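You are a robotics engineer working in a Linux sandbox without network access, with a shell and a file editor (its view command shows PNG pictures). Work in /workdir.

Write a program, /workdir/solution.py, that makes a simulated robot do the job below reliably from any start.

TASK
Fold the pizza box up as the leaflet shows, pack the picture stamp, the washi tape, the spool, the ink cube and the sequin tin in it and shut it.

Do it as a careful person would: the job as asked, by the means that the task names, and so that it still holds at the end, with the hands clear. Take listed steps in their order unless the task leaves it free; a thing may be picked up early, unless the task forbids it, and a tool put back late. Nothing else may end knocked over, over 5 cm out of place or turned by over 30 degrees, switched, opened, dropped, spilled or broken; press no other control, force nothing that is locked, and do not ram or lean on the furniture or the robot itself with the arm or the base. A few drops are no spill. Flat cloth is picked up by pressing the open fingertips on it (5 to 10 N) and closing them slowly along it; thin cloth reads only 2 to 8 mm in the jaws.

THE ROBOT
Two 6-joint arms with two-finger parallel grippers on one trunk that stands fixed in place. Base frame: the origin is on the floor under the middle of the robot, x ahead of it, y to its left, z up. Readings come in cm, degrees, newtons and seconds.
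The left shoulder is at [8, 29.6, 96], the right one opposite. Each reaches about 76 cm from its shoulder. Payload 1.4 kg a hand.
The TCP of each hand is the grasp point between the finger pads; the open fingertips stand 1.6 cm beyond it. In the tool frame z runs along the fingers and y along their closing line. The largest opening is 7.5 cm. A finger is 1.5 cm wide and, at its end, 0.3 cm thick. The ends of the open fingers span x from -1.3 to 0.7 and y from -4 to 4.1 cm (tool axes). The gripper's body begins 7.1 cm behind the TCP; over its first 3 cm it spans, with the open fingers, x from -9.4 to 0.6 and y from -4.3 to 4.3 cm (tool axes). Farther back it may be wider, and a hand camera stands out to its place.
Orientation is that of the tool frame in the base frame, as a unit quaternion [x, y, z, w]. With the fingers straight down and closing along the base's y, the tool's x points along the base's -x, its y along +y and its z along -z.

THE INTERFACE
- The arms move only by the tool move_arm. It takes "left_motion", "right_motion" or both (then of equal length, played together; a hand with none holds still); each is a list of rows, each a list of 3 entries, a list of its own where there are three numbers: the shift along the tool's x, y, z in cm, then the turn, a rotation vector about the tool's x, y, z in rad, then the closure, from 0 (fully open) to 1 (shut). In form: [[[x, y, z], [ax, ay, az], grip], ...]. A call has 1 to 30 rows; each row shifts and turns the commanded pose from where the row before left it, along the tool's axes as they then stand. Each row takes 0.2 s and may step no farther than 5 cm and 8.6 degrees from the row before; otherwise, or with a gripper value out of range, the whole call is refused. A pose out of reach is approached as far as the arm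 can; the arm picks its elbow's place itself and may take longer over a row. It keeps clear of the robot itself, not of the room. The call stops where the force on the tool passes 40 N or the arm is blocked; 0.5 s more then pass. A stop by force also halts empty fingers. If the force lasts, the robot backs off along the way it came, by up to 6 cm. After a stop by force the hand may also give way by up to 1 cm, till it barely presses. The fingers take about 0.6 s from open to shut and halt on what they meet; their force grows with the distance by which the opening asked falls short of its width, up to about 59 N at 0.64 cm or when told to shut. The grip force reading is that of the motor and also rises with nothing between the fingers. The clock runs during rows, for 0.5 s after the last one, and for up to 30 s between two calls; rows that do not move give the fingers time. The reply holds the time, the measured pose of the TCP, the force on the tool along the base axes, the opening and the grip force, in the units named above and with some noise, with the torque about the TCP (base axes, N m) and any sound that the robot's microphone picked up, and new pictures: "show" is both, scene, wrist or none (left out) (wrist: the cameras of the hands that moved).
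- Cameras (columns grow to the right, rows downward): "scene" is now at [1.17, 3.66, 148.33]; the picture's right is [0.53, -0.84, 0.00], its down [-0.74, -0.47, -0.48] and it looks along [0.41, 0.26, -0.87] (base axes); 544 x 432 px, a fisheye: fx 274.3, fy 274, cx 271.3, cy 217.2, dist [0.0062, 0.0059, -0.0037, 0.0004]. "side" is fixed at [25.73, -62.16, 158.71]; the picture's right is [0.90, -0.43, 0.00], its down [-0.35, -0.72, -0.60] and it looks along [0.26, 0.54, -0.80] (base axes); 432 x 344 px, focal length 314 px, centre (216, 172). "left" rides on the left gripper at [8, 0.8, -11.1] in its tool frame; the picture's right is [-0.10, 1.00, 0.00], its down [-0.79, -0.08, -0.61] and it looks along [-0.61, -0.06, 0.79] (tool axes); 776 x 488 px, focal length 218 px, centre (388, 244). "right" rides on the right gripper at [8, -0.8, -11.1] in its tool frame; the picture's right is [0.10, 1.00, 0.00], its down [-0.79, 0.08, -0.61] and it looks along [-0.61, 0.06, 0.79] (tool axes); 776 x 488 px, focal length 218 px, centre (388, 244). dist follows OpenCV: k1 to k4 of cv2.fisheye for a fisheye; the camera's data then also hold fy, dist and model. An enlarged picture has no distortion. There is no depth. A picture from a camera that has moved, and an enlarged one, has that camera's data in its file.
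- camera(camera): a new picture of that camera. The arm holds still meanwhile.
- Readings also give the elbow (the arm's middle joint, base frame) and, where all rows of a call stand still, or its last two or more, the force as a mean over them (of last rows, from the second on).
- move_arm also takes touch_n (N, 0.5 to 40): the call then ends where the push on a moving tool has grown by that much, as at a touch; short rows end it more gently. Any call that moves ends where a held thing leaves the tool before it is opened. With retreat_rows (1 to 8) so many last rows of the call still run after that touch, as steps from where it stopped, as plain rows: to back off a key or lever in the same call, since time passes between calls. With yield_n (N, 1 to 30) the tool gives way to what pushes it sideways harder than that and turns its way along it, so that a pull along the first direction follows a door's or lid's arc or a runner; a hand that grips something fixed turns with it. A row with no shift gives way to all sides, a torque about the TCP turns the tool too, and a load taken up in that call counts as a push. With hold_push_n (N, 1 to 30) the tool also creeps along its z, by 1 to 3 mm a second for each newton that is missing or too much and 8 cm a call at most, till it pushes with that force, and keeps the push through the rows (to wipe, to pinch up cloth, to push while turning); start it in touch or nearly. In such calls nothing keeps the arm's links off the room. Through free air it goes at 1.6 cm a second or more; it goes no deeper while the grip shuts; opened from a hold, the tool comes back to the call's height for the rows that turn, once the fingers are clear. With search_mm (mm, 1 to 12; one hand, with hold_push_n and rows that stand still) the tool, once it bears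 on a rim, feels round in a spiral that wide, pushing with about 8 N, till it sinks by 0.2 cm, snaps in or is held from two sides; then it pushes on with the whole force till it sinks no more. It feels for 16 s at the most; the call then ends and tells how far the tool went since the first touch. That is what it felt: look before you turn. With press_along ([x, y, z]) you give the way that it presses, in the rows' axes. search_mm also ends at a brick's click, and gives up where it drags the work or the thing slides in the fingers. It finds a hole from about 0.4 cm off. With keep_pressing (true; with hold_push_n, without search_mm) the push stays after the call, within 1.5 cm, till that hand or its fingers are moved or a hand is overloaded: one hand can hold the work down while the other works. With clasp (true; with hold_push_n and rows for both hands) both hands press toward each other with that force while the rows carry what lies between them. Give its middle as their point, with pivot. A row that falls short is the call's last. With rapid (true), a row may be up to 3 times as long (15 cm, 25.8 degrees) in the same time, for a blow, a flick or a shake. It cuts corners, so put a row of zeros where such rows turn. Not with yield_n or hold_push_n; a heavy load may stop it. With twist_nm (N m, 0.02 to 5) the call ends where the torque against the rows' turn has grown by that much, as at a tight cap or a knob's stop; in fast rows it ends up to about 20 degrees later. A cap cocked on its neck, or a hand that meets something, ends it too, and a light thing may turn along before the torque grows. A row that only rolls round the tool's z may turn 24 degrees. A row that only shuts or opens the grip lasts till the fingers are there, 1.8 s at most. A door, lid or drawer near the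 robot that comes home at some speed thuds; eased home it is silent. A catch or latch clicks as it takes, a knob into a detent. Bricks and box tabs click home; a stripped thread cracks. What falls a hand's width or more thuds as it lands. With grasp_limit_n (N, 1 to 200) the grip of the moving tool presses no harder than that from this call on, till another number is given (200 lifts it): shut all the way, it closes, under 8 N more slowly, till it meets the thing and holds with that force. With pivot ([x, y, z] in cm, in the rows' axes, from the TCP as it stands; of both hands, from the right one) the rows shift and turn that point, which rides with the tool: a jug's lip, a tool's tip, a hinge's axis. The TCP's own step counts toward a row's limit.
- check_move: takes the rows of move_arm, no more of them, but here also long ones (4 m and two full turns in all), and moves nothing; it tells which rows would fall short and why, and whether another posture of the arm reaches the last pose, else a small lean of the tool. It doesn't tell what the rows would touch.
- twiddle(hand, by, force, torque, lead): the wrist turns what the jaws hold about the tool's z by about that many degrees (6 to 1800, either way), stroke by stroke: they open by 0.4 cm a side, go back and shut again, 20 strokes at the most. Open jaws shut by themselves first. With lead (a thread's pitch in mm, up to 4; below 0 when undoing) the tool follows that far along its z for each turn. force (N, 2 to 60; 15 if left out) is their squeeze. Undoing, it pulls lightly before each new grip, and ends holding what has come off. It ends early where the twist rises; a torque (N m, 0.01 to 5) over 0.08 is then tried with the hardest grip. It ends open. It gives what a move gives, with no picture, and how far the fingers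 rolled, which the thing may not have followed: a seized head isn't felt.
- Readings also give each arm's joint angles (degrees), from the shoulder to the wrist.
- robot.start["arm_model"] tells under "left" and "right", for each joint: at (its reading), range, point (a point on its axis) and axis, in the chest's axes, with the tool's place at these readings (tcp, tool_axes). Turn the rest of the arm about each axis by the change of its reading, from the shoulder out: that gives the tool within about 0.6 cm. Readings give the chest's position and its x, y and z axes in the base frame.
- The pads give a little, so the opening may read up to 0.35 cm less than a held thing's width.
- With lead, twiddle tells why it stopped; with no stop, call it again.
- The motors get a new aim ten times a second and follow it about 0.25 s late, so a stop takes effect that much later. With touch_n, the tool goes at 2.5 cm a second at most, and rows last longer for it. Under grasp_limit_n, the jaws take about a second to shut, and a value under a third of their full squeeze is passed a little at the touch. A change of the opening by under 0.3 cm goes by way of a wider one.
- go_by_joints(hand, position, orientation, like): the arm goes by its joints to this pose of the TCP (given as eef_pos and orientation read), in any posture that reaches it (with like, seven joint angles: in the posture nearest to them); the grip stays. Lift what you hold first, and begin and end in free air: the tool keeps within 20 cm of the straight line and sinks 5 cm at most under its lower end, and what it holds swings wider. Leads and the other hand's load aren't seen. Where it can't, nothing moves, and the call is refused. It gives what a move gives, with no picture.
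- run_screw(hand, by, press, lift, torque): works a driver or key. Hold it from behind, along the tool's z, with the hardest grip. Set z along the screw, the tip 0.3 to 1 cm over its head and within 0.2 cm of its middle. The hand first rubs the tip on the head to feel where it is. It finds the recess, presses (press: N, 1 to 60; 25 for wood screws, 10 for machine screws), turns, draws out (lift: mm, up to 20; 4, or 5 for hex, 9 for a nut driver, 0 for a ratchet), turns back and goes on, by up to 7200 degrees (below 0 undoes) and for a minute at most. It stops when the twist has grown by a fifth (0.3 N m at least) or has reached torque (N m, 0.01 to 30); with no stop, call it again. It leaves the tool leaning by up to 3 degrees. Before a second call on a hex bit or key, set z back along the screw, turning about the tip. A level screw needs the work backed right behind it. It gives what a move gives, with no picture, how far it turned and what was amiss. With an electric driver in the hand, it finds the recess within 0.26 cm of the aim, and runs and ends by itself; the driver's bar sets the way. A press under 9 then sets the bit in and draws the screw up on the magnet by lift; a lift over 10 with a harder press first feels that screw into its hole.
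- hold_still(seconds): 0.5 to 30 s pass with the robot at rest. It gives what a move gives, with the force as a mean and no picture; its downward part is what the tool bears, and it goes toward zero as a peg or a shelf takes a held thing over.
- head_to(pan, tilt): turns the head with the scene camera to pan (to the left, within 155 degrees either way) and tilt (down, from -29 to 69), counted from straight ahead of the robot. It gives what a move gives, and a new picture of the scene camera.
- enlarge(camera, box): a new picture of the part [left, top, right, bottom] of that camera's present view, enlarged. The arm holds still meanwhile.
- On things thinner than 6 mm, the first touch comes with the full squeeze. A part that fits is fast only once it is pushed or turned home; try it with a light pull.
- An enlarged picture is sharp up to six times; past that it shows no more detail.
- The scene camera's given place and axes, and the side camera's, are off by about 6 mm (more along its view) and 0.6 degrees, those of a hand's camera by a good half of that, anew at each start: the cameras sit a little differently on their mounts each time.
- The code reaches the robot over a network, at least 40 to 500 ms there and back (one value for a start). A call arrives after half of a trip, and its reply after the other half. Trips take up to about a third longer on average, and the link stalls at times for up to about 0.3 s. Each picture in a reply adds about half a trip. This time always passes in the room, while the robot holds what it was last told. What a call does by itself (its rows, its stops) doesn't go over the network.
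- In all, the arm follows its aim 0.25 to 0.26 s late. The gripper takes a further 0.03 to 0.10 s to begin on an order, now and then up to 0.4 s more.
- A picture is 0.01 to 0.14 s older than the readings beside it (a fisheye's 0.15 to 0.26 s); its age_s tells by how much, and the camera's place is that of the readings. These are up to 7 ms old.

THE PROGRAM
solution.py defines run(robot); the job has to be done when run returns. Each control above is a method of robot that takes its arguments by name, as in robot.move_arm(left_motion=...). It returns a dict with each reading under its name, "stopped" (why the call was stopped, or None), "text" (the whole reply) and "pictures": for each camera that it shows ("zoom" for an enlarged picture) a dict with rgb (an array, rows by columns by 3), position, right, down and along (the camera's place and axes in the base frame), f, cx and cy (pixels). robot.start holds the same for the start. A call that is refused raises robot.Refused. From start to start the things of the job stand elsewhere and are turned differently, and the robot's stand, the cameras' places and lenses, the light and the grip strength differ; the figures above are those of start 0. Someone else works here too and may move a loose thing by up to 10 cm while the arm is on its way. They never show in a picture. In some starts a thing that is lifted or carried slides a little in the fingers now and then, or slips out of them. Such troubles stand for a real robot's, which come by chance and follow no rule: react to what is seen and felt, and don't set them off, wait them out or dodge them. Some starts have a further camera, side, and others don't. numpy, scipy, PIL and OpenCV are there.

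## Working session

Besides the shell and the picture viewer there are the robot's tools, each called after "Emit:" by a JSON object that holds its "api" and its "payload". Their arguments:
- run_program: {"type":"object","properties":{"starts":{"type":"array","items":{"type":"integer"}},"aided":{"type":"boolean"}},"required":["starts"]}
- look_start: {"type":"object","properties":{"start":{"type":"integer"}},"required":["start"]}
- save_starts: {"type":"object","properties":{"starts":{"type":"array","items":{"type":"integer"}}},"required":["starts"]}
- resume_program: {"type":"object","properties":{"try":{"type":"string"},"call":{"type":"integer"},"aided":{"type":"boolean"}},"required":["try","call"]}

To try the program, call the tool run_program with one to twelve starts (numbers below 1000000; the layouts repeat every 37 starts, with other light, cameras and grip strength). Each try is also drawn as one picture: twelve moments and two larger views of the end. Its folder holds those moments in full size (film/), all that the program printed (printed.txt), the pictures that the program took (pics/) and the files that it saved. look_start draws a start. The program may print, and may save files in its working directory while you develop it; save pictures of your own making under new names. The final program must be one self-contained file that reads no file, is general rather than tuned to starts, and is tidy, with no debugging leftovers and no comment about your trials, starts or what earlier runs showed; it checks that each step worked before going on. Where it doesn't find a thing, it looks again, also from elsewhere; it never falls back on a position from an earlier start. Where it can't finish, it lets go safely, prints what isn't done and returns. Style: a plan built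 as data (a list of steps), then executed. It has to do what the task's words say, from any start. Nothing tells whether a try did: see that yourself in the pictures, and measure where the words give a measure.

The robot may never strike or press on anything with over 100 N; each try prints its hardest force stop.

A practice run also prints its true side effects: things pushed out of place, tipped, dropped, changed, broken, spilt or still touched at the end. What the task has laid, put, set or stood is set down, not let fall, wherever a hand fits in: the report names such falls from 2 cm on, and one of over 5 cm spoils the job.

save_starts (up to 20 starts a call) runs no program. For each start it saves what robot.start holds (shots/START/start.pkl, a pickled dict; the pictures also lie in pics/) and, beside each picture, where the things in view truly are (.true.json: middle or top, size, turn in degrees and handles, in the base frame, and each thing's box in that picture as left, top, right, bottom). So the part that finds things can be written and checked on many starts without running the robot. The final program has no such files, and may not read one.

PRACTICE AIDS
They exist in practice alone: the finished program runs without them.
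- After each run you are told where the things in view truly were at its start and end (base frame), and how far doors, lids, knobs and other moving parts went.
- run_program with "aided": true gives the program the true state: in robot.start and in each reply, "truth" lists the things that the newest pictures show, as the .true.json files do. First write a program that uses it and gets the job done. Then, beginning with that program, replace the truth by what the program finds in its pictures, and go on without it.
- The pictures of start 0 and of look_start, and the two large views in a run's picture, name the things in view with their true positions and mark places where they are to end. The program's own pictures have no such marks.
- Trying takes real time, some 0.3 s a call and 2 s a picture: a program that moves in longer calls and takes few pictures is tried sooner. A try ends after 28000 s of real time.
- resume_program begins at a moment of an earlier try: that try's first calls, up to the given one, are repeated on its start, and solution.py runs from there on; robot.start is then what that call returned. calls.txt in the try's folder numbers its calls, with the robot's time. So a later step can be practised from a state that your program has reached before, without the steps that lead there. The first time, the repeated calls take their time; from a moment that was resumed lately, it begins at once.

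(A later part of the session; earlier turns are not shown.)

```bash
cd /workdir && cat src/d_arm.py src/e_reach.py
```

```text
# The arms. A pose is that of the point midway between the fingertips.

TIP = vec(0, 0, 1.6)
CAMERA = vec(8.5, 0, -13)
WIDEST = 7.5
JOINTS = [0, 1, 3, 4, 5, 6]
STIFFNESS = vec(250, 280, 300, 20, 17, 12)  # N m per radian


class Trouble(Exception):
    """A step could not be done."""


def hand_turn(yaw, lean=0.0, lean_to=0.0):
    """Fingers down and the hand's back facing yaw, then leant so that the tips lead toward lean_to."""
    return spin(np.cross(toward(lean_to), Z) * lean) @ spin(Z * yaw) @ DOWN


class Arm:
    """One arm: its kinematics, its last command, and how far it truly lies from its readings."""

    def __init__(self, name, start):
        model = start["arm_model"][name]
        self.name = name
        self.zero, self.range, self.axes = (np.array(model[k])[JOINTS] for k in ("at", "range", "axis"))
        self.pivots = np.array(model["point"])[JOINTS] + start["chest position"]
        self.zero_turn = Rotation.from_matrix(np.array(model["tool_axes"]).T).as_matrix()
        self.zero_tip = np.array(model["tcp"]) + start["chest position"] + self.zero_turn @ TIP
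        wrist = self.pivots[5] + self.axes[5] * ((self.pivots[4] - self.pivots[5]) @ self.axes[5])
        self.wrist = (wrist - self.zero_tip) @ self.zero_turn
        self.links = np.diff(np.vstack([self.pivots[:4], wrist]) @ (toward(self.bearing(wrist)) + 1j * Z))
        self.zero_posture = self.posture(self.zero_tip, self.zero_turn)
        self.signs = np.sign(wrap(self.posture(*self.forward(self.zero + 1)[:2]) - self.zero_posture))
        self.error = np.zeros(6)
        self.mount = np.zeros(3)
        self.read(start)
        self.command = (self.tip, self.turn, self.width)

    def read(self, reply):
        self.turn = Rotation.from_quat(reply[self.name + "_orientation"]).as_matrix()
        self.tip = reply[self.name + "_eef_pos"] + self.turn @ TIP
        self.width = reply[self.name + "_width"]
        self.squeeze = reply[self.name + "_grasp_force"]
        self.force = np.array(reply[self.name + "_contact_force"])
        self.joints = np.array(reply[self.name + "_joint angles"])[JOINTS]

    def true(self, tip, turn):
        return tip + self.error[:3], spin(self.error[3:]) @ turn

    def as_read(self, tip, turn):
        return tip - self.error[:3], spin(-self.error[3:]) @ turn

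    def bearing(self, point):
        return heading(point - self.pivots[0])

    def forward(self, joints):
        turn, shift, pivots, axes = np.eye(3), np.zeros(3), [], []
        for pivot, axis, change in zip(self.pivots, self.axes, joints - self.zero):
            pivots.append(turn @ pivot + shift)
            axes.append(turn @ axis)
            step = spin(axes[-1] * change)
            turn, shift = step @ turn, step @ (shift - pivots[-1]) + pivots[-1]
        return turn @ self.zero_tip + shift, turn @ self.zero_turn, np.array(pivots), np.array(axes)

    def posture(self, tip, turn):
        """The six angles that the links make at given poses; nan where these are out of reach."""
        wrist = tip + turn @ self.wrist - self.pivots[0]
        out = unit(wrist * (1, 1, 0))
        across, fingers = np.cross(Z, out), turn[..., 2]
        hand = np.angle((fingers * out).sum(-1) + 1j * fingers[..., 2])
        shoulder, upper, fore, last = self.links
        span = (wrist * out).sum(-1) + 1j * wrist[..., 2] - shoulder - abs(last) * np.exp(1j * hand)
        bend = (abs(span) ** 2 - abs(upper) ** 2 - abs(fore) ** 2) / (2 * abs(upper * fore))
        elbow = -np.arccos(np.where(abs(bend) < 1, bend, np.nan))
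        rise = np.angle(span / (abs(upper) + abs(fore) * np.exp(1j * np.nan_to_num(elbow))))
        axle = np.cross(fingers, across)
        roll = np.arctan2((axle * turn[..., 1]).sum(-1), (axle * turn[..., 0]).sum(-1))
        return np.degrees(np.stack([np.arctan2(out[..., 1], out[..., 0]), rise, elbow, hand - rise - elbow,
                                    np.arcsin((fingers * across).sum(-1).clip(-1, 1)), roll], -1))

    def solve(self, tip, turn):
        """Joint angles for poses, and their least distance from a limit (below 0: out of reach)."""
        middle = self.range.mean(1)
        joints = middle + wrap(self.zero + self.signs * (self.posture(tip, turn) - self.zero_posture) - middle)
        margin = (self.range[:, 1] - middle - abs(joints - middle) - (0, 0, 15, 0, 0, 0)).min(-1)
        from_trunk = np.minimum((tip + turn @ self.wrist)[..., 0] - 23, (tip + turn @ CAMERA)[..., 0] - 16)
        return joints, np.nan_to_num(np.minimum(margin, 8 * from_trunk), nan=-60.0)

    def pressing(self, pose, force, point=None):
        """The pose to command so that the soft arm rests at the given one, pushing at a point."""
        tip, turn, width = pose
        joints, margin = self.solve(tip, turn)
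        _, _, pivots, axes = self.forward(joints if margin > -20 else self.joints)
        give = np.cross(axes, (tip if point is None else point) - pivots) @ force / 100 / STIFFNESS
        return tip + give @ np.cross(axes, tip - pivots), spin(np.degrees(give @ axes)) @ turn, width

    def view(self, pic):
        return dict(pic, position=pic["position"] + self.turn @ self.mount)


def ray(pic, u, v):
    return unit(pic["along"] + (pic["right"] * (u - pic["cx"]) + pic["down"] * (v - pic["cy"])) / pic["f"])


def find_mount(arm, pic):
    """How far the hand's camera sits from its given place, from where the open fingertips show."""
    grey = cv2.GaussianBlur(pic["rgb"].max(2), (0, 0), 1.2)
    scale = pic["f"] / 14.6
    corners = [arm.tip + arm.turn @ vec(0.55, y, -0.05) for y in (-3.92, 3.92)]
    rays = []
    for corner in corners:
        u, v = project(pic, corner)
        left, top = max(0, int(u - 1.2 * scale)), max(0, int(v - 1.2 * scale))
        patch = grey[top:int(v + 1.6 * scale), left:int(u + 1.2 * scale)]
        dark = patch < (np.percentile(patch, 3) + np.percentile(patch, 65)) / 2
        _, labels, stats, _ = cv2.connectedComponentsWithStats(
            cv2.morphologyEx(dark.astype(np.uint8), cv2.MORPH_OPEN, np.ones((5, 5))))
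        if len(stats) < 2:
            return None
        rows, columns = np.nonzero(labels == 1 + stats[1:, 4].argmax())
        rays.append(ray(pic, left + columns[rows < rows.min() + 0.08 * scale].mean(), top + rows.min() - 1))
    depths = np.linalg.lstsq(np.c_[-rays[0], rays[1]], corners[1] - corners[0], rcond=None)[0]
    eyes = [corner - depth * r for corner, depth, r in zip(corners, depths, rays)]
    mount = arm.turn.T @ (np.mean(eyes, 0) - pic["position"])
    return mount if np.linalg.norm(eyes[0] - eyes[1]) < 0.2 and np.linalg.norm(mount) < 1.5 else None


class Body:
    """The robot's moves, in true poses."""

    def __init__(self, robot):
        self.robot = robot
        self.left, self.right = self.arms = [Arm(name, robot.start) for name in ("left", "right")]
        self.reply = robot.start

    def note(self, reply):
        self.reply = reply
        for arm in self.arms:
            arm.read(reply)

    def move_both(self, paths, pace=3.0, swing=8.0, **options):
        """Moves arms through their lists of (tip, turn, opening), pace cm and swing degrees to a row."""
        rows = {arm: [] for arm in paths}
        for poses in zip(*paths.values()):
            goals = {arm: (*arm.as_read(tip, turn), width) for arm, (tip, turn, width) in zip(paths, poses)}
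            legs = {arm: (goal[0] - arm.command[0], unspin(arm.command[1].T @ goal[1])) for arm, goal in goals.items()}
            count = int(max(max(np.linalg.norm(s) / pace, np.linalg.norm(t) / swing) for s, t in legs.values())) + 1
            for arm, (shift, turning) in legs.items():
                _, turn, width = arm.command
                step = spin(turning / count)
                for opening in np.linspace(width, goals[arm][2], count + 1)[1:]:
                    rows[arm].append([(turn.T @ shift / count + TIP - step @ TIP).tolist(),
                                      np.radians(turning / count).tolist(),
                                      float(np.clip(1 - opening / WIDEST, 0, 1))])
                    turn = turn @ step
                arm.command = goals[arm]
        for first in range(0, max(map(len, rows.values())), 30):
            self.note(self.robot.move_arm(
                **{arm.name + "_motion": rows[arm][first:first + 30] for arm in rows}, **options))
            if self.reply["stopped"] or "out of reach" in self.reply["text"]:
                for arm in rows:
                    arm.command = (arm.tip, arm.turn, arm.command[2])
                return False
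        return True

    def move(self, arm, *poses, **options):
        return self.move_both({arm: poses}, **options)

    def travel(self, arm, pose, height=TABLE + 9):
        """Goes up to a safe height, over by the joints' own way, and down to the pose."""
        here = (*arm.true(*arm.command[:2]), arm.command[2])
        rise, drop = ((tip + Z * max(0, height - tip[2]), turn, width) for tip, turn, width in (here, pose))
        (first, ok), (last, _) = (arm.solve(*arm.as_read(*end[:2])) for end in (rise, drop))
        first = first if ok > -5 else arm.joints
        way = []
        for share in np.linspace(0, 1, int(np.nan_to_num(np.abs(last - first).max()) / 24) + 2)[1:-1]:
            tip, turn = arm.true(*arm.forward(first + share * (last - first))[:2])
            way.append((tip + Z * max(0, height - tip[2]), turn, pose[2]))
        arrived = self.move(arm, rise, *way, drop, pose, pace=4.5)
        if np.linalg.norm(arm.tip - arm.command[0]) > 0.6 or np.linalg.norm(unspin(arm.turn.T @ arm.command[1])) > 2:
            arm.command = (arm.tip, arm.turn, arm.command[2])
            arrived = self.move(arm, pose)
        return arrived


# What can be reached, and where the box has to stand for it.

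HAND_CORNERS = np.array([(x, s * y, -h) for x, y, h in ((0, 4.2, 0), (-9.7, 5, 8.2), (0.6, 6, 7.5), (10, 3, 12),
                                                        (-4.5, 4, 22)) for s in (1, -1)], float)

# One way to do a task: its settings, its poses for a box at the origin, and the arms that may take it.
Way = namedtuple("Way", "key poses cost arms", defaults=[("left", "right")])


def clashes(points, pose):
    """How many of the points lie in the hand."""
    tip, turn, width = pose
    x, y, z = ((points - tip) @ turn).T
    y, h = abs(y), -z
    finger = (h > 0) & (h < 8.7) & (x > -0.9 - 0.87 * h) & (x < 0.9) & (y > width / 2) & (y < width / 2 + 0.6 + 0.27 * h)
    palm = (h > 8.0) & (h < 21) & (x > -10) & (x < 1.5) & (y < 5.2)
    camera = (h > 11.3) & (h < 17) & (x > 0) & (x < 10.7) & (y < 3.5)
    return int((finger | palm | camera).sum())


def raised_edges(box, *but):
    points = box.carry(MARK_AT, MARK_PANEL)
    return points[(points[:, 2] > TABLE + 1) & ~np.isin(MARK_PANEL, [NAMES.index(name) for name in but])]


def place_of(box):
    return vec(box["x"], box["y"], box["yaw"])


def placed(box, place):
    return box.but(dict(zip(("x", "y", "yaw"), place)))


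def spread(places, points):
    """The turn of each place, and the points as they lie for a box at each place."""
    turns = Rotation.from_rotvec(np.radians(places[:, 2:]) * Z).as_matrix()
    return turns, points @ turns.transpose(0, 2, 1) + (places * (1, 1, 0))[:, None]


class Room:
    """The free strip of the table, from its near edge to what stands behind, and the goods board in it."""

    def __init__(self, near, far, board):
        self.near, self.far, self.board = near, far, board

    def off_board(self, points):
        x, y, yaw = self.board
        return (abs(((points - (x, y, 0)) @ spin(Z * yaw))[..., :2]) - BOARD / 2).max(-1)

    def box_room(self, box, places):
        """The least clearance of the box at each place, from the table's edge too."""
        corners = np.vstack([np.c_[PANELS[name][3], np.zeros(len(PANELS[name][3]))] @ turn.T + shift
                             for name, (turn, shift) in box.frames().items()])
        _, points = spread(places, np.vstack([(0, 0, 0), (0, 6, 0), corners, box.carry(MARK_AT, MARK_PANEL)[::8]]))
        x, y = points[..., 0], points[..., 1]
        return np.min([x[:, :2].min(1) - self.near - 5, self.far - x.max(1), x.min(1) - 15, 68 - abs(y).max(1),
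                       self.off_board(points).min(1)], 0)

    def reach(self, arm, poses, places):
        """For each place of the box, the margin in degrees with which the arm can take all the poses."""
        tips, turns, _ = (np.array(column) for column in zip(*poses))
        spins, at = spread(places, tips)
        margin = arm.solve(*arm.as_read(at, spins[:, None] @ turns))[1].min(1)
        good = margin > -5
        if good.any():
            corners = (tips[:, None] + HAND_CORNERS @ turns.transpose(0, 2, 1)).reshape(-1, 3)
            height = corners[:, 2] - TABLE
            points = spread(places[good], corners)[1]
            room = np.minimum(self.far + 0.3 * height - points[..., 0], np.maximum(self.off_board(points), height - 4))
            on_table = np.where(tips[:, 2] < TABLE + 3.2, at[good, :, 0] - self.near + 2, np.inf)
            margin[good] = np.min([margin[good], 8 * room.min(1), 8 * on_table.min(1)], 0)
        return margin

    def best_reach(self, arms, ways, places):
        return np.max([self.reach(arm, way.poses, places) - way.cost / 3
                       for way in ways for arm in arms if arm.name in way.arms] or [np.full(len(places), -60)], 0)

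    def choose(self, arms, ways, place):
        """The arm and way that suit best where the box stands; None if none will do."""
        options = []
        for way, arm in product(ways, arms):
            margin = self.reach(arm, way.poses, place[None])[0]
            if arm.name in way.arms and margin - way.cost / 3 > 0:
                spins, tips = spread(place[None], way.poses[0][0][None])
                journey = abs(arm.solve(tips[0, 0], spins[0] @ way.poses[0][1])[0] - arm.joints).sum()
                options.append((min(margin, 10) - way.cost - np.nan_to_num(journey) / 40, arm, way))
        return max(options, key=lambda option: option[0])[1:] if options else None

    def better_place(self, arms, box, wanted, later):
        """A place that suits one of the wanted lists of ways, and many others; with the arm and hold to get there."""
        here, origin = place_of(box), placed(box, (0, 0, 0))
        moves = np.array(list(product(range(-22, 23, 2), range(-36, 37, 3), range(-110, 111, 10))), float)
        moves = moves[self.box_room(origin, here + moves) > 1.5]
        margins = np.array([self.best_reach(arms, ways, here + moves) for ways in wanted])
        moves, margins = moves[margins.max(0) > 3], margins[:, margins.max(0) > 3]
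        if not len(moves):
            return None
        worth = margins.max(0).clip(0, 12) + margins.clip(0, 9).sum(0)
        worth -= 0.15 * np.hypot(*moves[:, :2].T) + 0.08 * abs(moves[:, 2])
        served = margins.min(0) > 3
        for ways in later:
            worth += served * 0.6 * self.best_reach(arms, ways, here + moves).clip(0, 9)
        shares = np.linspace(0, 1, 5)
        least = min(0.5, self.box_room(origin, here[None])[0] - 0.5)
        free = np.all([self.box_room(origin, here + share * moves) > least for share in np.linspace(0, 1, 9)], 0)
        order = np.argsort(-worth[free])[:400]
        order = np.union1d(order, np.flatnonzero(moves[free, 2] == 0))
        moves, worth = moves[free][order], worth[free][order]
        options = []
        for way, arm in product(holds(origin) if len(moves) else [], arms):
            if self.reach(arm, way.poses, here[None])[0] > 2:
                margin = np.min([self.reach(arm, way.poses, here + share * moves) for share in shares], 0)
                able = (margin > 2) & ((way.key != "press") | (moves[:, 2] == 0))
                total = np.where(able, worth + 0.3 * margin.clip(0, 10) - 0.3 * way.cost, -np.inf)
                if able.any():
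                    options.append((total.max(), arm, way, here + moves[total.argmax()]))
        return max(options, key=lambda option: option[0])[1:] if options else None


class Pinch:
    """Poses of a hand whose jaws close across a crease that lies on the table.

    Places are given outward from the crease and up from the card; a roll lifts the outer finger.
    """

    def __init__(self, box, name, station, flip, pitch):
        _, at, out, _ = PANELS[name]
        self.out = box.way(*out)
        self.along = np.cross(Z, self.out)
        self.crease = box.point(at[0], at[1], CARD + 0.6 * abs(sin(pitch))) + self.along * station
        self.upright = hand_turn(heading(self.out) + 90 * flip) @ spin(-Y * pitch)

    def inner(self, x, z, roll=0.0, width=WIDEST):
        """The pose with the inner fingertip at this place."""
        turn = spin(-self.along * roll)
        tip = self.crease + self.out * x + Z * (z + 0.3 * max(0, sin(roll))) + turn @ self.out * width / 2
        return tip, turn @ self.upright, width

    def outer(self, x, z, roll=0.0, width=WIDEST):
        return self.inner(x - width * cos(roll), z - width * sin(roll), roll, width)

    def middle(self, x, z, roll=0.0, width=WIDEST):
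        return self.inner(x - width / 2 * cos(roll), z - width / 2 * sin(roll), roll, width)

    def place(self, point):
        return (point - self.crease) @ self.out, point[2] - TABLE - CARD


def pinch_ways(box, name, stations, poses, but, pitches=(0, 15, 28)):
    """The ways to work across a crease; poses(pinch) are those that count, and the panels in but may be touched."""
    edges, ways = raised_edges(box, *but), []
    for key in product(stations, (1, -1), pitches):
        taken = poses(Pinch(box, name, *key))
        ways.append(Way(key, taken, 0.5 * abs(key[0]) + 0.1 * key[2] + max(clashes(edges, pose) for pose in taken)))
    return ways


def holds(box):
    """The ways to move the box: to press on a flat panel and slide it, or to hold a wall. Poses: over it, on it."""
    ways = []
    for (x, y), yaw, lean in product(((0, 0), (0, 22), (5, 0), (-5, 0)), range(0, 360, 45), (0, 25)):
        poses = [(box.point(x, y, z + 0.6 * sin(lean)), hand_turn(yaw, lean, yaw), 2.0) for z in (7, CARD)]
        if box["top"] < 45 and not clashes(raised_edges(box), poses[1]):
            ways.append(Way("press", poses, 6 + 0.1 * lean + 0.3 * abs(x)))
    for name in ("right side", "left side", "front"):
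        angle = box[name]
        if 70 < angle < 100:
            def poses(pinch):
                return [pinch.middle(r * cos(angle), r * sin(angle), angle - 90, 3.4) for r in (7.5, 3.4)]
            ways += pinch_ways(box, name, (-3, 0, 3), poses, (name, "top", "inner"), (0, 25))
    return ways
```

```bash
cd /workdir && cat src/f_fold.py src/w_main.py src/x_dbg.py e0.py e.py mk.sh dev.py
```

```text
# The tasks of folding. Each tells the ways to do it, makes one attempt, and tells whether it is done.

PAUSE = 5  # rows in a second


def springs_back(angle):
    """Where a crease comes to rest after it was held at this angle."""
    return max(0.0, 0.6 * (angle - 10))


class Fold:
    """Bends a panel up until it rests at least at the given angle.

    The inner finger holds the card down beside the crease while the outer one lifts the panel's edge,
    a little more in each attempt, and at last lays it over so that it springs back upright.
    """

    attempts = 12
    PRESS = 23

    def __init__(self, name, depth, least, over, stations=(-4, -2, 0, 2, 4)):
        self.name, self.depth, self.least, self.over, self.stations = name, depth, least, over, stations
        self.carried = ("top", "inner") if name == "front" else ()
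        self.held = 3

    def angle(self, box):
        return box[self.name]

    def done(self, job):
        return self.angle(job.box) >= self.least

    def edge(self, box):
        """How far out and up the panel's edge lies."""
        return self.depth * cos(self.angle(box)), self.depth * sin(self.angle(box))

    def hover(self, box, pinch):
        x, z = self.edge(box)
        return pinch.outer(x + 0.7, 9.3 if self.carried else max(z + 2, 4))

    def ways(self, box):
        def poses(pinch):
            first = [pinch.outer(self.depth + 0.6, 0, -8)] if self.angle(box) < 5 else []
            middle = [pinch.inner(-2, 0), pinch.inner(-2, 0, 30, 6)] if self.angle(box) < 48 else []
            last = [] if self.carried else [pinch.inner(-4.5, 0), pinch.inner(-5, 0, 24, 3)]
            return [self.hover(box, pinch), *first, *middle, *last]
        return pinch_ways(box, self.name, self.stations, poses, (self.name, *self.carried))

    def attempt(self, job, arm, key):
        self.body, self.arm, self.pinch = job.body, arm, Pinch(job.box, self.name, *key)
        angle = self.angle(job.box)
        self.body.move(arm, self.hover(job.box, self.pinch))
        inset, roll, reached = self.bite() if angle < 5 else self.lift(*self.edge(job.box))
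        self.body.move(arm, self.press(inset, roll, (arm.width + WIDEST) / 2, 15, WIDEST),
                       self.press(inset, 0.75 * roll, WIDEST, 12), self.press(inset, 0.5 * roll, WIDEST, 6),
                       self.pinch.inner(-inset, 1))
        job.expect({self.name: max(angle, springs_back(reached))})

    def press(self, inset, roll, width, force=PRESS, squeeze_to=None):
        """The pose that presses the inner finger on the card, inset from the crease."""
        tip, turn, _ = self.pinch.inner(-inset, 0, roll, width)
        return self.arm.pressing((tip, turn, width if squeeze_to is None else squeeze_to), -Z * force,
                                 self.pinch.crease - self.pinch.out * inset)

    def bite(self):
        """Butts the outer finger against the edge of the flat panel, squeezes and rolls."""
        arm, pinch, move, depth = self.arm, self.pinch, self.body.move, self.depth

        def finger():
            return pinch.place(arm.true(arm.tip, arm.turn)[0])[0] + WIDEST / 2 * cos(8)

        aim, low = depth - 1.1, -CARD - 0.05
        move(arm, pinch.outer(depth + 0.6, 1, -8))
        move(arm, pinch.outer(depth + 0.6, low, -8), pinch.outer(aim, low, -8), pace=0.7)
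        for _ in range(2):
            if finger() > depth - 0.15:
                aim -= finger() - depth + 0.5
                move(arm, pinch.outer(aim, low - 0.05, -8))
        inset, tight = WIDEST - 0.1 - finger(), depth - 0.5
        move(arm, self.press(inset, -3, WIDEST, 27), swing=2)
        move(arm, *[self.press(inset, -3, WIDEST, 27, tight)] * 4, grasp_limit_n=18)
        inset -= (WIDEST - arm.width) / 2
        move(arm, *[self.press(inset, roll, arm.width, 27, tight) for roll in (-1, 1, 3)],
             *[self.press(inset, 25, arm.width - 0.5, 27, tight)] * 2 * PAUSE, swing=3)
        return inset, 25, 33

    def lift(self, x, z):
        """Takes the raised edge at (x, z) on the outer finger and rolls it up, or over once it will slide."""
        arm, pinch, move = self.arm, self.pinch, self.body.move
        inset = min(self.depth + 0.5, WIDEST - 0.55 - x)

        def steep(roll):
            return np.degrees(np.arcsin(min(1, (z + inset * sin(roll)) / self.depth)))

        def rolled(roll):
            width = self.depth * cos(steep(roll)) + inset * cos(roll)
            return self.press(inset, roll, width, squeeze_to=min(6.05, width - 0.55))

        down = [pinch.inner(-inset, 1), pinch.inner(-inset, 0.3), self.press(inset, 0, WIDEST, 12),
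                self.press(inset, 0, WIDEST)]
        if steep(0) > 48 and not self.carried:
            move(arm, *down, self.press(inset, 12, WIDEST), swing=3, grasp_limit_n=14)
            return self.lay_over(inset, 20)
        move(arm, *down, *[self.press(inset, 0, 7, squeeze_to=6.4)] * 3, grasp_limit_n=11)
        if arm.squeeze > 4:
            inset += arm.width - 7
        roll = next((roll for roll in (22, 26) if steep(roll) > 56), 30)
        slides = steep(roll) > 46
        move(arm, *map(rolled, (3, 10, 20)), *[rolled(roll)] * (1 if slides else 3 * PAUSE), swing=4)
        if slides:
            return self.lay_over(inset, min(20, roll + steep(roll) - 66))
        return inset, roll, roll + steep(roll)

    def lay_over(self, inset, roll):
        """Closes the jaws so that the outer finger lays the panel over, and holds it there while the crease sets."""
        arm, move = self.arm, self.body.move
        opening = min(arm.command[2], 6.9)
        move(arm, self.press(inset, roll, arm.width, squeeze_to=opening), swing=5)
        if self.carried:
            reached, last, lead = self.over, 30, 0.0
            width = inset * cos(last) + 5.3 * cos(reached - last) - 0.4
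        else:
            reached = min(self.over, 111 + np.degrees(np.arcsin(min(1, inset * cos(24) / self.depth))))
            radius, lead = min(2.6, 0.55 * inset), 0.8
            width = max(1.3, inset + radius * cos(reached) - 0.3)
            last = min(24, np.degrees(np.arctan2(radius * sin(reached), width)))
        count = int(max(0, opening - width) / 0.5) + 2
        closing = zip(np.linspace(roll, max(24, last), count)[1:], np.linspace(opening, min(width, opening), count)[1:])
        move(arm, *[self.press(inset + lead, r, w + 0.4, squeeze_to=w) for r, w in closing],
             *[self.press(inset + lead, last, width + 0.4, squeeze_to=min(width, opening))] * self.held * PAUSE,
             swing=3, grasp_limit_n=14)
        if reached == self.over:
            self.held = min(20, 2 * self.held + 2)
        return inset, last, reached


class TurnEar:
    """Holds an ear from above and twists it in past the square, bearing down so that the box stays."""

    attempts = 4
    OVER = 140

    def __init__(self, name):
        self.name = name
        self.side, self.at, self.out, _ = PANELS[name]

    def done(self, job):
        return job.box[self.name] > 66

    def grip(self, box, flip, angle, z, width=0.0):
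        turned = box.but({self.name: angle, self.side: 89})
        x, y = np.sign(self.at[0]) * (8.15 + z), self.at[1] + self.out[1] * (4.3 if flip else 2.6)
        yaw = heading(turned.way(*self.out, self.name)) + 180 * flip
        return turned.point(x, y, CARD / 2, self.name), hand_turn(yaw), width

    def ways(self, box):
        angle = box[self.name]
        return [Way(flip, [self.grip(box, flip, angle, 7.5, 4), *(self.grip(box, flip, a, 2.5) for a in
                                                                  np.linspace(angle, self.OVER, 3))], 2 * flip)
                for flip in (0, 1)]

    def attempt(self, job, arm, flip):
        box, move = job.box, job.body.move
        start, rest = box[self.name], springs_back(self.OVER)

        def bearing_down(angle):
            tip, turn, width = self.grip(box, flip, angle, 2.45)
            turn = spin(box.way(self.out[1], 0) * np.interp(angle, (0, 80), (1, 4))) @ turn
            return arm.pressing((tip, turn, width), -Z * 11, box.point(0.7 * self.at[0], 0.7 * self.at[1]))

        move(arm, *(self.grip(box, flip, start, z, width) for z, width in ((7.5, 4), (2.5, 4), (2.5, 0))),
             grasp_limit_n=200)
        move(arm, *map(bearing_down, np.linspace(start, self.OVER, 18)), *[bearing_down(self.OVER)] * 3 * PAUSE,
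             *map(bearing_down, np.linspace(self.OVER, rest, 9)), swing=8.4)
        move(arm, *(self.grip(box, flip, rest, z, width) for z, width in ((2.5, 0), (2.5, 2.5), (7.5, 2.5))))
        job.expect({self.name: rest}, swivel=10)


class RollIn:
    """Draws the front wall upright by the inner wall, rolls that down over the ears and pinches it home."""

    name = "inner wall"
    attempts = 4

    def done(self, job):
        return job.box["top"] + job.box["inner"] > 165

    def ways(self, box):
        def poses(pinch):
            return [pinch.inner(1.5, 10.3, 0, 3.2), pinch.inner(-5.5, 5.5, 0, 4), pinch.inner(-3, 2, 0, 1)]
        return pinch_ways(box, "front", (-2, 0, 2), poses, ("front", "top", "inner", "left front ear", "right front ear"))

    def attempt(self, job, arm, key):
        box, move, pinch = job.box, job.body.move, Pinch(job.box, "front", *key)

        def on_wall(front, inner, drag):
            bent = box.but({"front": front, "top": 0, "inner": inner})
            x, z = pinch.place(bent.point(0, -17.7, 0, "inner"))
            corner = pinch.place(bent.point(0, -14.44, 0, "top"))[0]
            return pinch.inner(x - drag, z, 0, corner - x + np.interp(front + inner, (190, 205), (0.8, 0.1)))

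        first = on_wall(box["front"], box["inner"], 0)
        move(arm, (first[0] + 1.2 * Z + 0.5 * pinch.out, *first[1:]), first, grasp_limit_n=20)
        for share in (1 / 3, 2 / 3, 1):
            move(arm, on_wall(box["front"] + share * (90 - box["front"]), 92, 1.7 * share), pace=0.5)
        for inner in (105, 120, 135, 150, 165, 176):
            move(arm, on_wall(90, inner, 2.2), pace=0.5)
        move(arm, *[pinch.middle(-2.5, 2.2, 0, 0)] * 4, grasp_limit_n=40)
        move(arm, *[arm.pressing(pinch.middle(-2.5, 2.1, 0, 0), -Z * 12)] * 4)
        move(arm, pinch.middle(-2.5, 2.2, 0, 3), pinch.middle(-2.5, 2.2, 0, 3), pinch.middle(-2.5, 10, 0, 3))
        job.expect(LOCKED)


LOCKED = {name: 90.0 for name in ("front", "top", "inner", "left side", "right side", "left front ear",
                                  "right front ear")}


# The job.

PARKED = {"left": (vec(28, 46, 100), hand_turn(0), WIDEST), "right": (vec(26, -48, 103), hand_turn(0), WIDEST)}


class Job:
    """What is known of the table, the box and the goods, and the work on them."""

    def __init__(self, robot):
        self.robot, self.body = robot, Body(robot)
        self.box = self.room = self.busy = None
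        self.goods = {}

    def expect(self, changes, shift=1.0, swivel=2.0):
        self.box = self.box.but(changes)

    def in_room(self, pose):
        """Where a pose given for a box at the origin lies now."""
        spins, tips = spread(place_of(self.box)[None], pose[0][None])
        return tips[0, 0], spins[0] @ pose[1], pose[2]

    def go(self, arm, pose):
        """Brings an arm to a pose over the box, with the other one out of the way."""
        height = max(TABLE + 7, self.box.carry(MARK_AT, MARK_PANEL)[:, 2].max() + 2)
        if self.busy not in (None, arm):
            self.body.travel(self.busy, PARKED[self.busy.name], height)
        self.busy = arm
        tip, turn = arm.true(arm.tip, arm.turn)
        if np.linalg.norm((pose[0] - tip)[:2]) < 4 and np.linalg.norm(unspin(turn.T @ pose[1])) < 8:
            height = pose[0][2]
        self.body.travel(arm, pose, height)

    def shift_box(self, arm, way, goal):
        self.go(arm, self.in_room(way.poses[0]))
        self.look(arm)
        move, start = self.body.move, place_of(self.box)
        over, on = map(self.in_room, way.poses)
        if way.key == "press":
            step = (goal - start) * (1, 1, 0)
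            goal = start + step
            pushed = [arm.pressing((on[0] + share * (step + 1.6 * unit(step)), *on[1:]), -Z * 11)
                      for share in (0, 0, 0.25, 0.5, 0.75, 1, 1)]
            move(arm, over, (on[0] + 0.5 * Z, *on[1:]))
            move(arm, *pushed, (on[0] + step + 0.5 * Z, *on[1:]), pace=1.0)
            self.box = placed(self.box, goal)
        else:
            move(arm, over, on, (*on[:2], 0), grasp_limit_n=200)
            path = []
            for share in np.linspace(0, 1, 7):
                self.box = placed(self.box, start + share * wrap(goal - start))
                path.append((*self.in_room(way.poses[1])[:2], 0))
            move(arm, *path, pace=1.5, swing=5)
            move(arm, *[self.in_room(way.poses[1])] * 2)
        move(arm, self.in_room(way.poses[0]))
        self.expect({}, 1.5, 4)

    def ready(self, tasks, later):
        """One of the tasks with an arm and a way for it, after moving the box if none can be reached."""
        arms = self.body.arms
        for _ in range(4):
            origin = placed(self.box, (0, 0, 0))
            wanted = [task.ways(origin) for task in tasks]
            for task, ways in zip(tasks, wanted):
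                choice = self.room.choose(arms, ways, place_of(self.box))
                if choice:
                    return (task, *choice)
            found = self.room.better_place(arms, self.box, wanted, [task.ways(origin) for task in later])
            if not found:
                break
            self.shift_box(*found)
        raise Trouble(f"the {tasks[0].name} cannot be reached")

    def work(self, tasks, later):
        """Does the tasks of one step in whichever order suits, looking after every attempt."""
        tasks = list(tasks)
        while tasks:
            task, arm, way = self.ready(tasks, later)
            tasks.remove(task)
            for attempt in range(task.attempts + 1):
                self.go(arm, self.in_room(way.poses[0]))
                self.look(arm)
                if task.done(self):
                    break
                if attempt == task.attempts:
                    raise Trouble(f"the {task.name} did not come right in {attempt} attempts")
                _, other, next_way = self.ready([task], tasks or later)
                if (other, next_way.key) != (arm, way.key):
                    self.go(other, self.in_room(next_way.poses[0]))
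                    self.look(other)
                arm = other
                task.attempt(self, arm, next_way.key)
                way = next(w for w in task.ways(placed(self.box, (0, 0, 0))) if w.key == next_way.key)


def make_plan():
    """The steps in the leaflet's order: what each is called, and its tasks."""
    middle = (-2, -1, 0, 1, 2)
    return [
        ("stand the sides up", [Fold(f"{hand} side", 5.13, 83, 158) for hand in ("right", "left")]),
        ("turn the ears in", [TurnEar(f"{hand} {end} ear") for end in ("back", "front") for hand in ("right", "left")]),
        ("crease the inner wall", [Fold("inner", 4.93, 86, 168, middle)]),
        ("raise the front wall", [Fold("front", 5.9, 47, 96, middle)]),
        ("roll the inner wall into its slots", [RollIn()]),
        ("stand the wings and the flap up", [Fold("right wing", 4.28, 87, 163, (-2, 0, 2)),
                                             Fold("left wing", 4.28, 87, 163, (-2, 0, 2)),
                                             Fold("flap", 4.18, 96, 175, (-3, 0, 3))]),
    ]


import time,pickle
from PIL import Image
np.set_printoptions(precision=2,suppress=True,linewidth=170)
def tr(r):
    o=[]
    for t in r.get('truth',[]):
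        n=t['name'].replace('pizza box','').strip().replace('right ','R').replace('left ','L').replace('front ','f').replace('back ','b').replace('lid w','w')
        if 'now' in t and abs(t['now'])>1.5: o.append(f"{n} {t['now']:.0f}")
        if n=='': o.append(f"{t['centre'][0]},{t['centre'][1]},{t['yaw']:.0f}"+(f" t{t['tilt']}" if t['tilt'] else ''))
    return '; '.join(sorted(o))
TN={'front wall':'front','wall top':'top','inner wall':'inner','back wall':'back','lid flap':'flap','right lid wing':'right wing','left lid wing':'left wing'}
def tbox(r,box=None):
    box=box or flat_box(0,0,0);ch={}
    for t in r['truth']:
        n=t['name'].replace('pizza box','').strip()
        if n=='': ch.update(x=t['centre'][0],y=t['centre'][1],yaw=t['yaw'])
        elif 'now' in t: ch[TN.get(n,n)]=t['now']
    return box.but(ch)
def dump(box,pic,tag,n=[0]):
    im=pic['rgb'].copy()
    flat,panel,_,oc=visible_edges(box,pic,edge_image(pic,box))
    for (u,v),o in zip(project(pic,box.carry(flat,panel)),oc):
        cv2.circle(im,(int(u+.5),int(v+.5)),1,(0,0,255) if o else (255,0,0),-1)
    n[0]+=1;Image.fromarray(im).save(f'{n[0]:03d}_{tag}.jpg',quality=90)
def patch(robot):
    if 'arm_model' not in robot.start: robot.start['arm_model']=ARM_MODEL
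def rep(b,arm,tag):
    print(tag,(arm.tip-arm.command[0]).round(1),arm.force.round(0),arm.width,b.reply[arm.name+'_grasp_force'],tr(b.reply),b.reply['stopped'] or '',*[l for l in b.reply['text'].split('\n') if 'sound' in l or 'click' in l or 'heard' in l])
ARM_MODEL= {'left': {'at': [11.4, 20.19, 0.0, 86.66, 73.43, 90.21, 11.26], 'range': [[-148.0, 173.0], [-88.0, 118.0], [0.0, 0.0], [2.0, 175.0], [-88.0, 88.0], [2.0, 178.0], [-118.0, 118.0]], 'point': [[6.0, 30.0, -4.09], [7.96, 29.6, 0.0], [7.96, 29.6, 0.0], [16.89, 27.8, 24.78], [41.58, 22.82, 23.42], [45.42, 22.05, 16.0], [41.53, 22.85, 12.49]], 'axis': [[0.0, 0.0, -1.0], [0.1977, 0.9803, 0.0], [0.0, 0.0, 0.0], [0.1977, 0.9803, 0.0], [0.1977, 0.9803, 0.0], [0.9802, -0.1977, -0.0049], [0.004, -0.0046, 1.0]], 'slides': [False, False, False, False, False, False, False], 'tcp': [37.08, 22.92, -0.59], 'tool_axes': [[-1.0, 0.0026, 0.004], [0.0026, 1.0, 0.0046], [-0.004, 0.0046, -1.0]]}, 'right': {'at': [45.01, 18.99, 0.0, 88.32, 72.58, 90.1, 44.83], 'range': [[-148.0, 173.0], [-88.0, 118.0], [0.0, 0.0], [2.0, 175.0], [-88.0, 88.0], [2.0, 178.0], [-118.0, 118.0]], 'point': [[6.0, -30.0, -4.09], [7.41, -28.58, 0.0], [7.41, -28.58, 0.0], [13.49, -22.51, 24.96], [31.29, -4.71, 23.4], [34.09, -1.9, 16.01], [31.31, -4.7, 12.47]], 'axis': [[0.0, 0.0, 1.0], [-0.7072, 0.707, 0.0], [0.0, 0.0, 0.0], [-0.7072, 0.707, 0.0], [-0.7072, 0.707, 0.0], [-0.707, -0.7072, -0.002], [0.0027, 0.0001, -1.0]], 'slides': [False, False, False, False, False, False, False], 'tcp': [26.94, -4.71, -0.64], 'tool_axes': [[-1.0, -0.0031, -0.0027], [-0.0031, 1.0, 0.0001], [0.0027, 0.0001, -1.0]]}}
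def calib(b,arm,box):
    P=box.point(0,0,14);a=arm.bearing(P)
    b.move(arm,(P,hand_turn(a,10 if arm.name=='right' else 25,a),7.5))
    pic=b.robot.enlarge(camera=arm.name,box=[300,165,476,275])['pictures']['zoom']
    arm.mount=find_mount(arm,pic);print('mount',arm.mount)
def look(b,arm,box):
    pic=arm.view(b.robot.camera(camera=arm.name)['pictures'][arm.name])
    bx,e,m,_=fit(box,pic,arm.tip,arm.error,[.5,.5,.5,2,2,2],{})
    arm.error=e;print('err',e,round(m['all'],2));dump(bx,shifted(pic,arm.tip,e),arm.name)
LOG=[]
_note=Body.note
def note(s,r):
    _note(s,r);LOG.append(({k:v for k,v in r.items() if k!='pictures'},{a.name:a.command for a in s.arms}));pickle.dump(LOG,open('log.pkl','wb'))
Body.note=note
def run(robot):
    b=Body(robot);pics={}
    for arm,s in ((b.left,1),(b.right,-1)):
        b.travel(arm,(vec(30,40*s,100),hand_turn(-20*s,0),7.5))
    r=robot.head_to(pan=0,tilt=62);pics['scene']=r['pictures']['scene'];pics['truth']=r['truth']
    for arm in b.arms:
        r=robot.camera(camera=arm.name);pics[arm.name]=r['pictures'][arm.name];pics['truth']+=r['truth']
        print(find_mount(arm,robot.enlarge(camera=arm.name,box=[300,165,476,275])['pictures']['zoom']))
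    uv=project(pics['scene'],[vec(x,y,75) for x in (22,68) for y in (-8,52)])
    r=robot.enlarge(camera='scene',box=[int(v) for v in (*uv.min(0),*uv.max(0))]);pics['zoom']=r['pictures']['zoom'];pics['truth']+=r['truth']
    pickle.dump(pics,open('survey.pkl','wb'))
    robot.head_to(pan=0,tilt=-25)
cd /workdir; cat src/[a-x]_*.py e0.py e1.py e.py > solution.py; python3 -m py_compile solution.py; date +%T
import glob,json,pickle,time
from PIL import Image
for f in sorted(glob.glob('/workdir/src/[a-w]_*.py')): exec(compile(open(f).read(),f,'exec'))
np.set_printoptions(precision=2,suppress=True,linewidth=170)
from vis import load
from tt import truth
def draw(box,pic,k=1):
    im=cv2.resize(pic['rgb'],None,fx=k,fy=k,interpolation=cv2.INTER_CUBIC)
    flat,panel,n,oc=visible_edges(box,pic,edge_image(pic,box))
    for (u,v),o in zip(project(pic,box.carry(flat,panel)),oc):
        cv2.circle(im,(int((u+.5)*k),int((v+.5)*k)),1,(0,0,255) if o else (255,0,0),-1)
    return im
def show(ims,cols=2):
    H=max(i.shape[0] for i in ims);W=max(i.shape[1] for i in ims);cols=min(cols,len(ims))
    M=Image.new('RGB',(W*cols,H*((len(ims)+cols-1)//cols)))
    for k,i in enumerate(ims): M.paste(Image.fromarray(i),(W*(k%cols),H*(k//cols)))
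    M.save('/workdir/pics/m.png')
def truebox(s):
    T=truth(s);b=T['pizza box'];P=[];Q=[]
    for n,q in {'':(0,0),' right side':(10.71,0),' left side':(-10.71,0),' back wall':(0,11.24),' front wall':(0,-11.23),' inner wall':(0,-16.96),' lid':(0,21.92),' lid flap':(0,32.15),' right back ear':(10.7,11.18),' right front ear':(10.7,-11.24),' left front ear':(-10.7,-11.24),' right lid wing':(9.69,22.26)}.items():
        if 'pizza box'+n in T: P.append(complex(*T['pizza box'+n]['centre'][:2]));Q.append(complex(*q))
    P=np.array(P);Q=np.array(Q);r=((P-P.mean())*np.conj(Q-Q.mean())).sum();r/=abs(r);c=P.mean()-r*Q.mean()
    return flat_box(c.real,c.imag,np.degrees(np.angle(r)))
```

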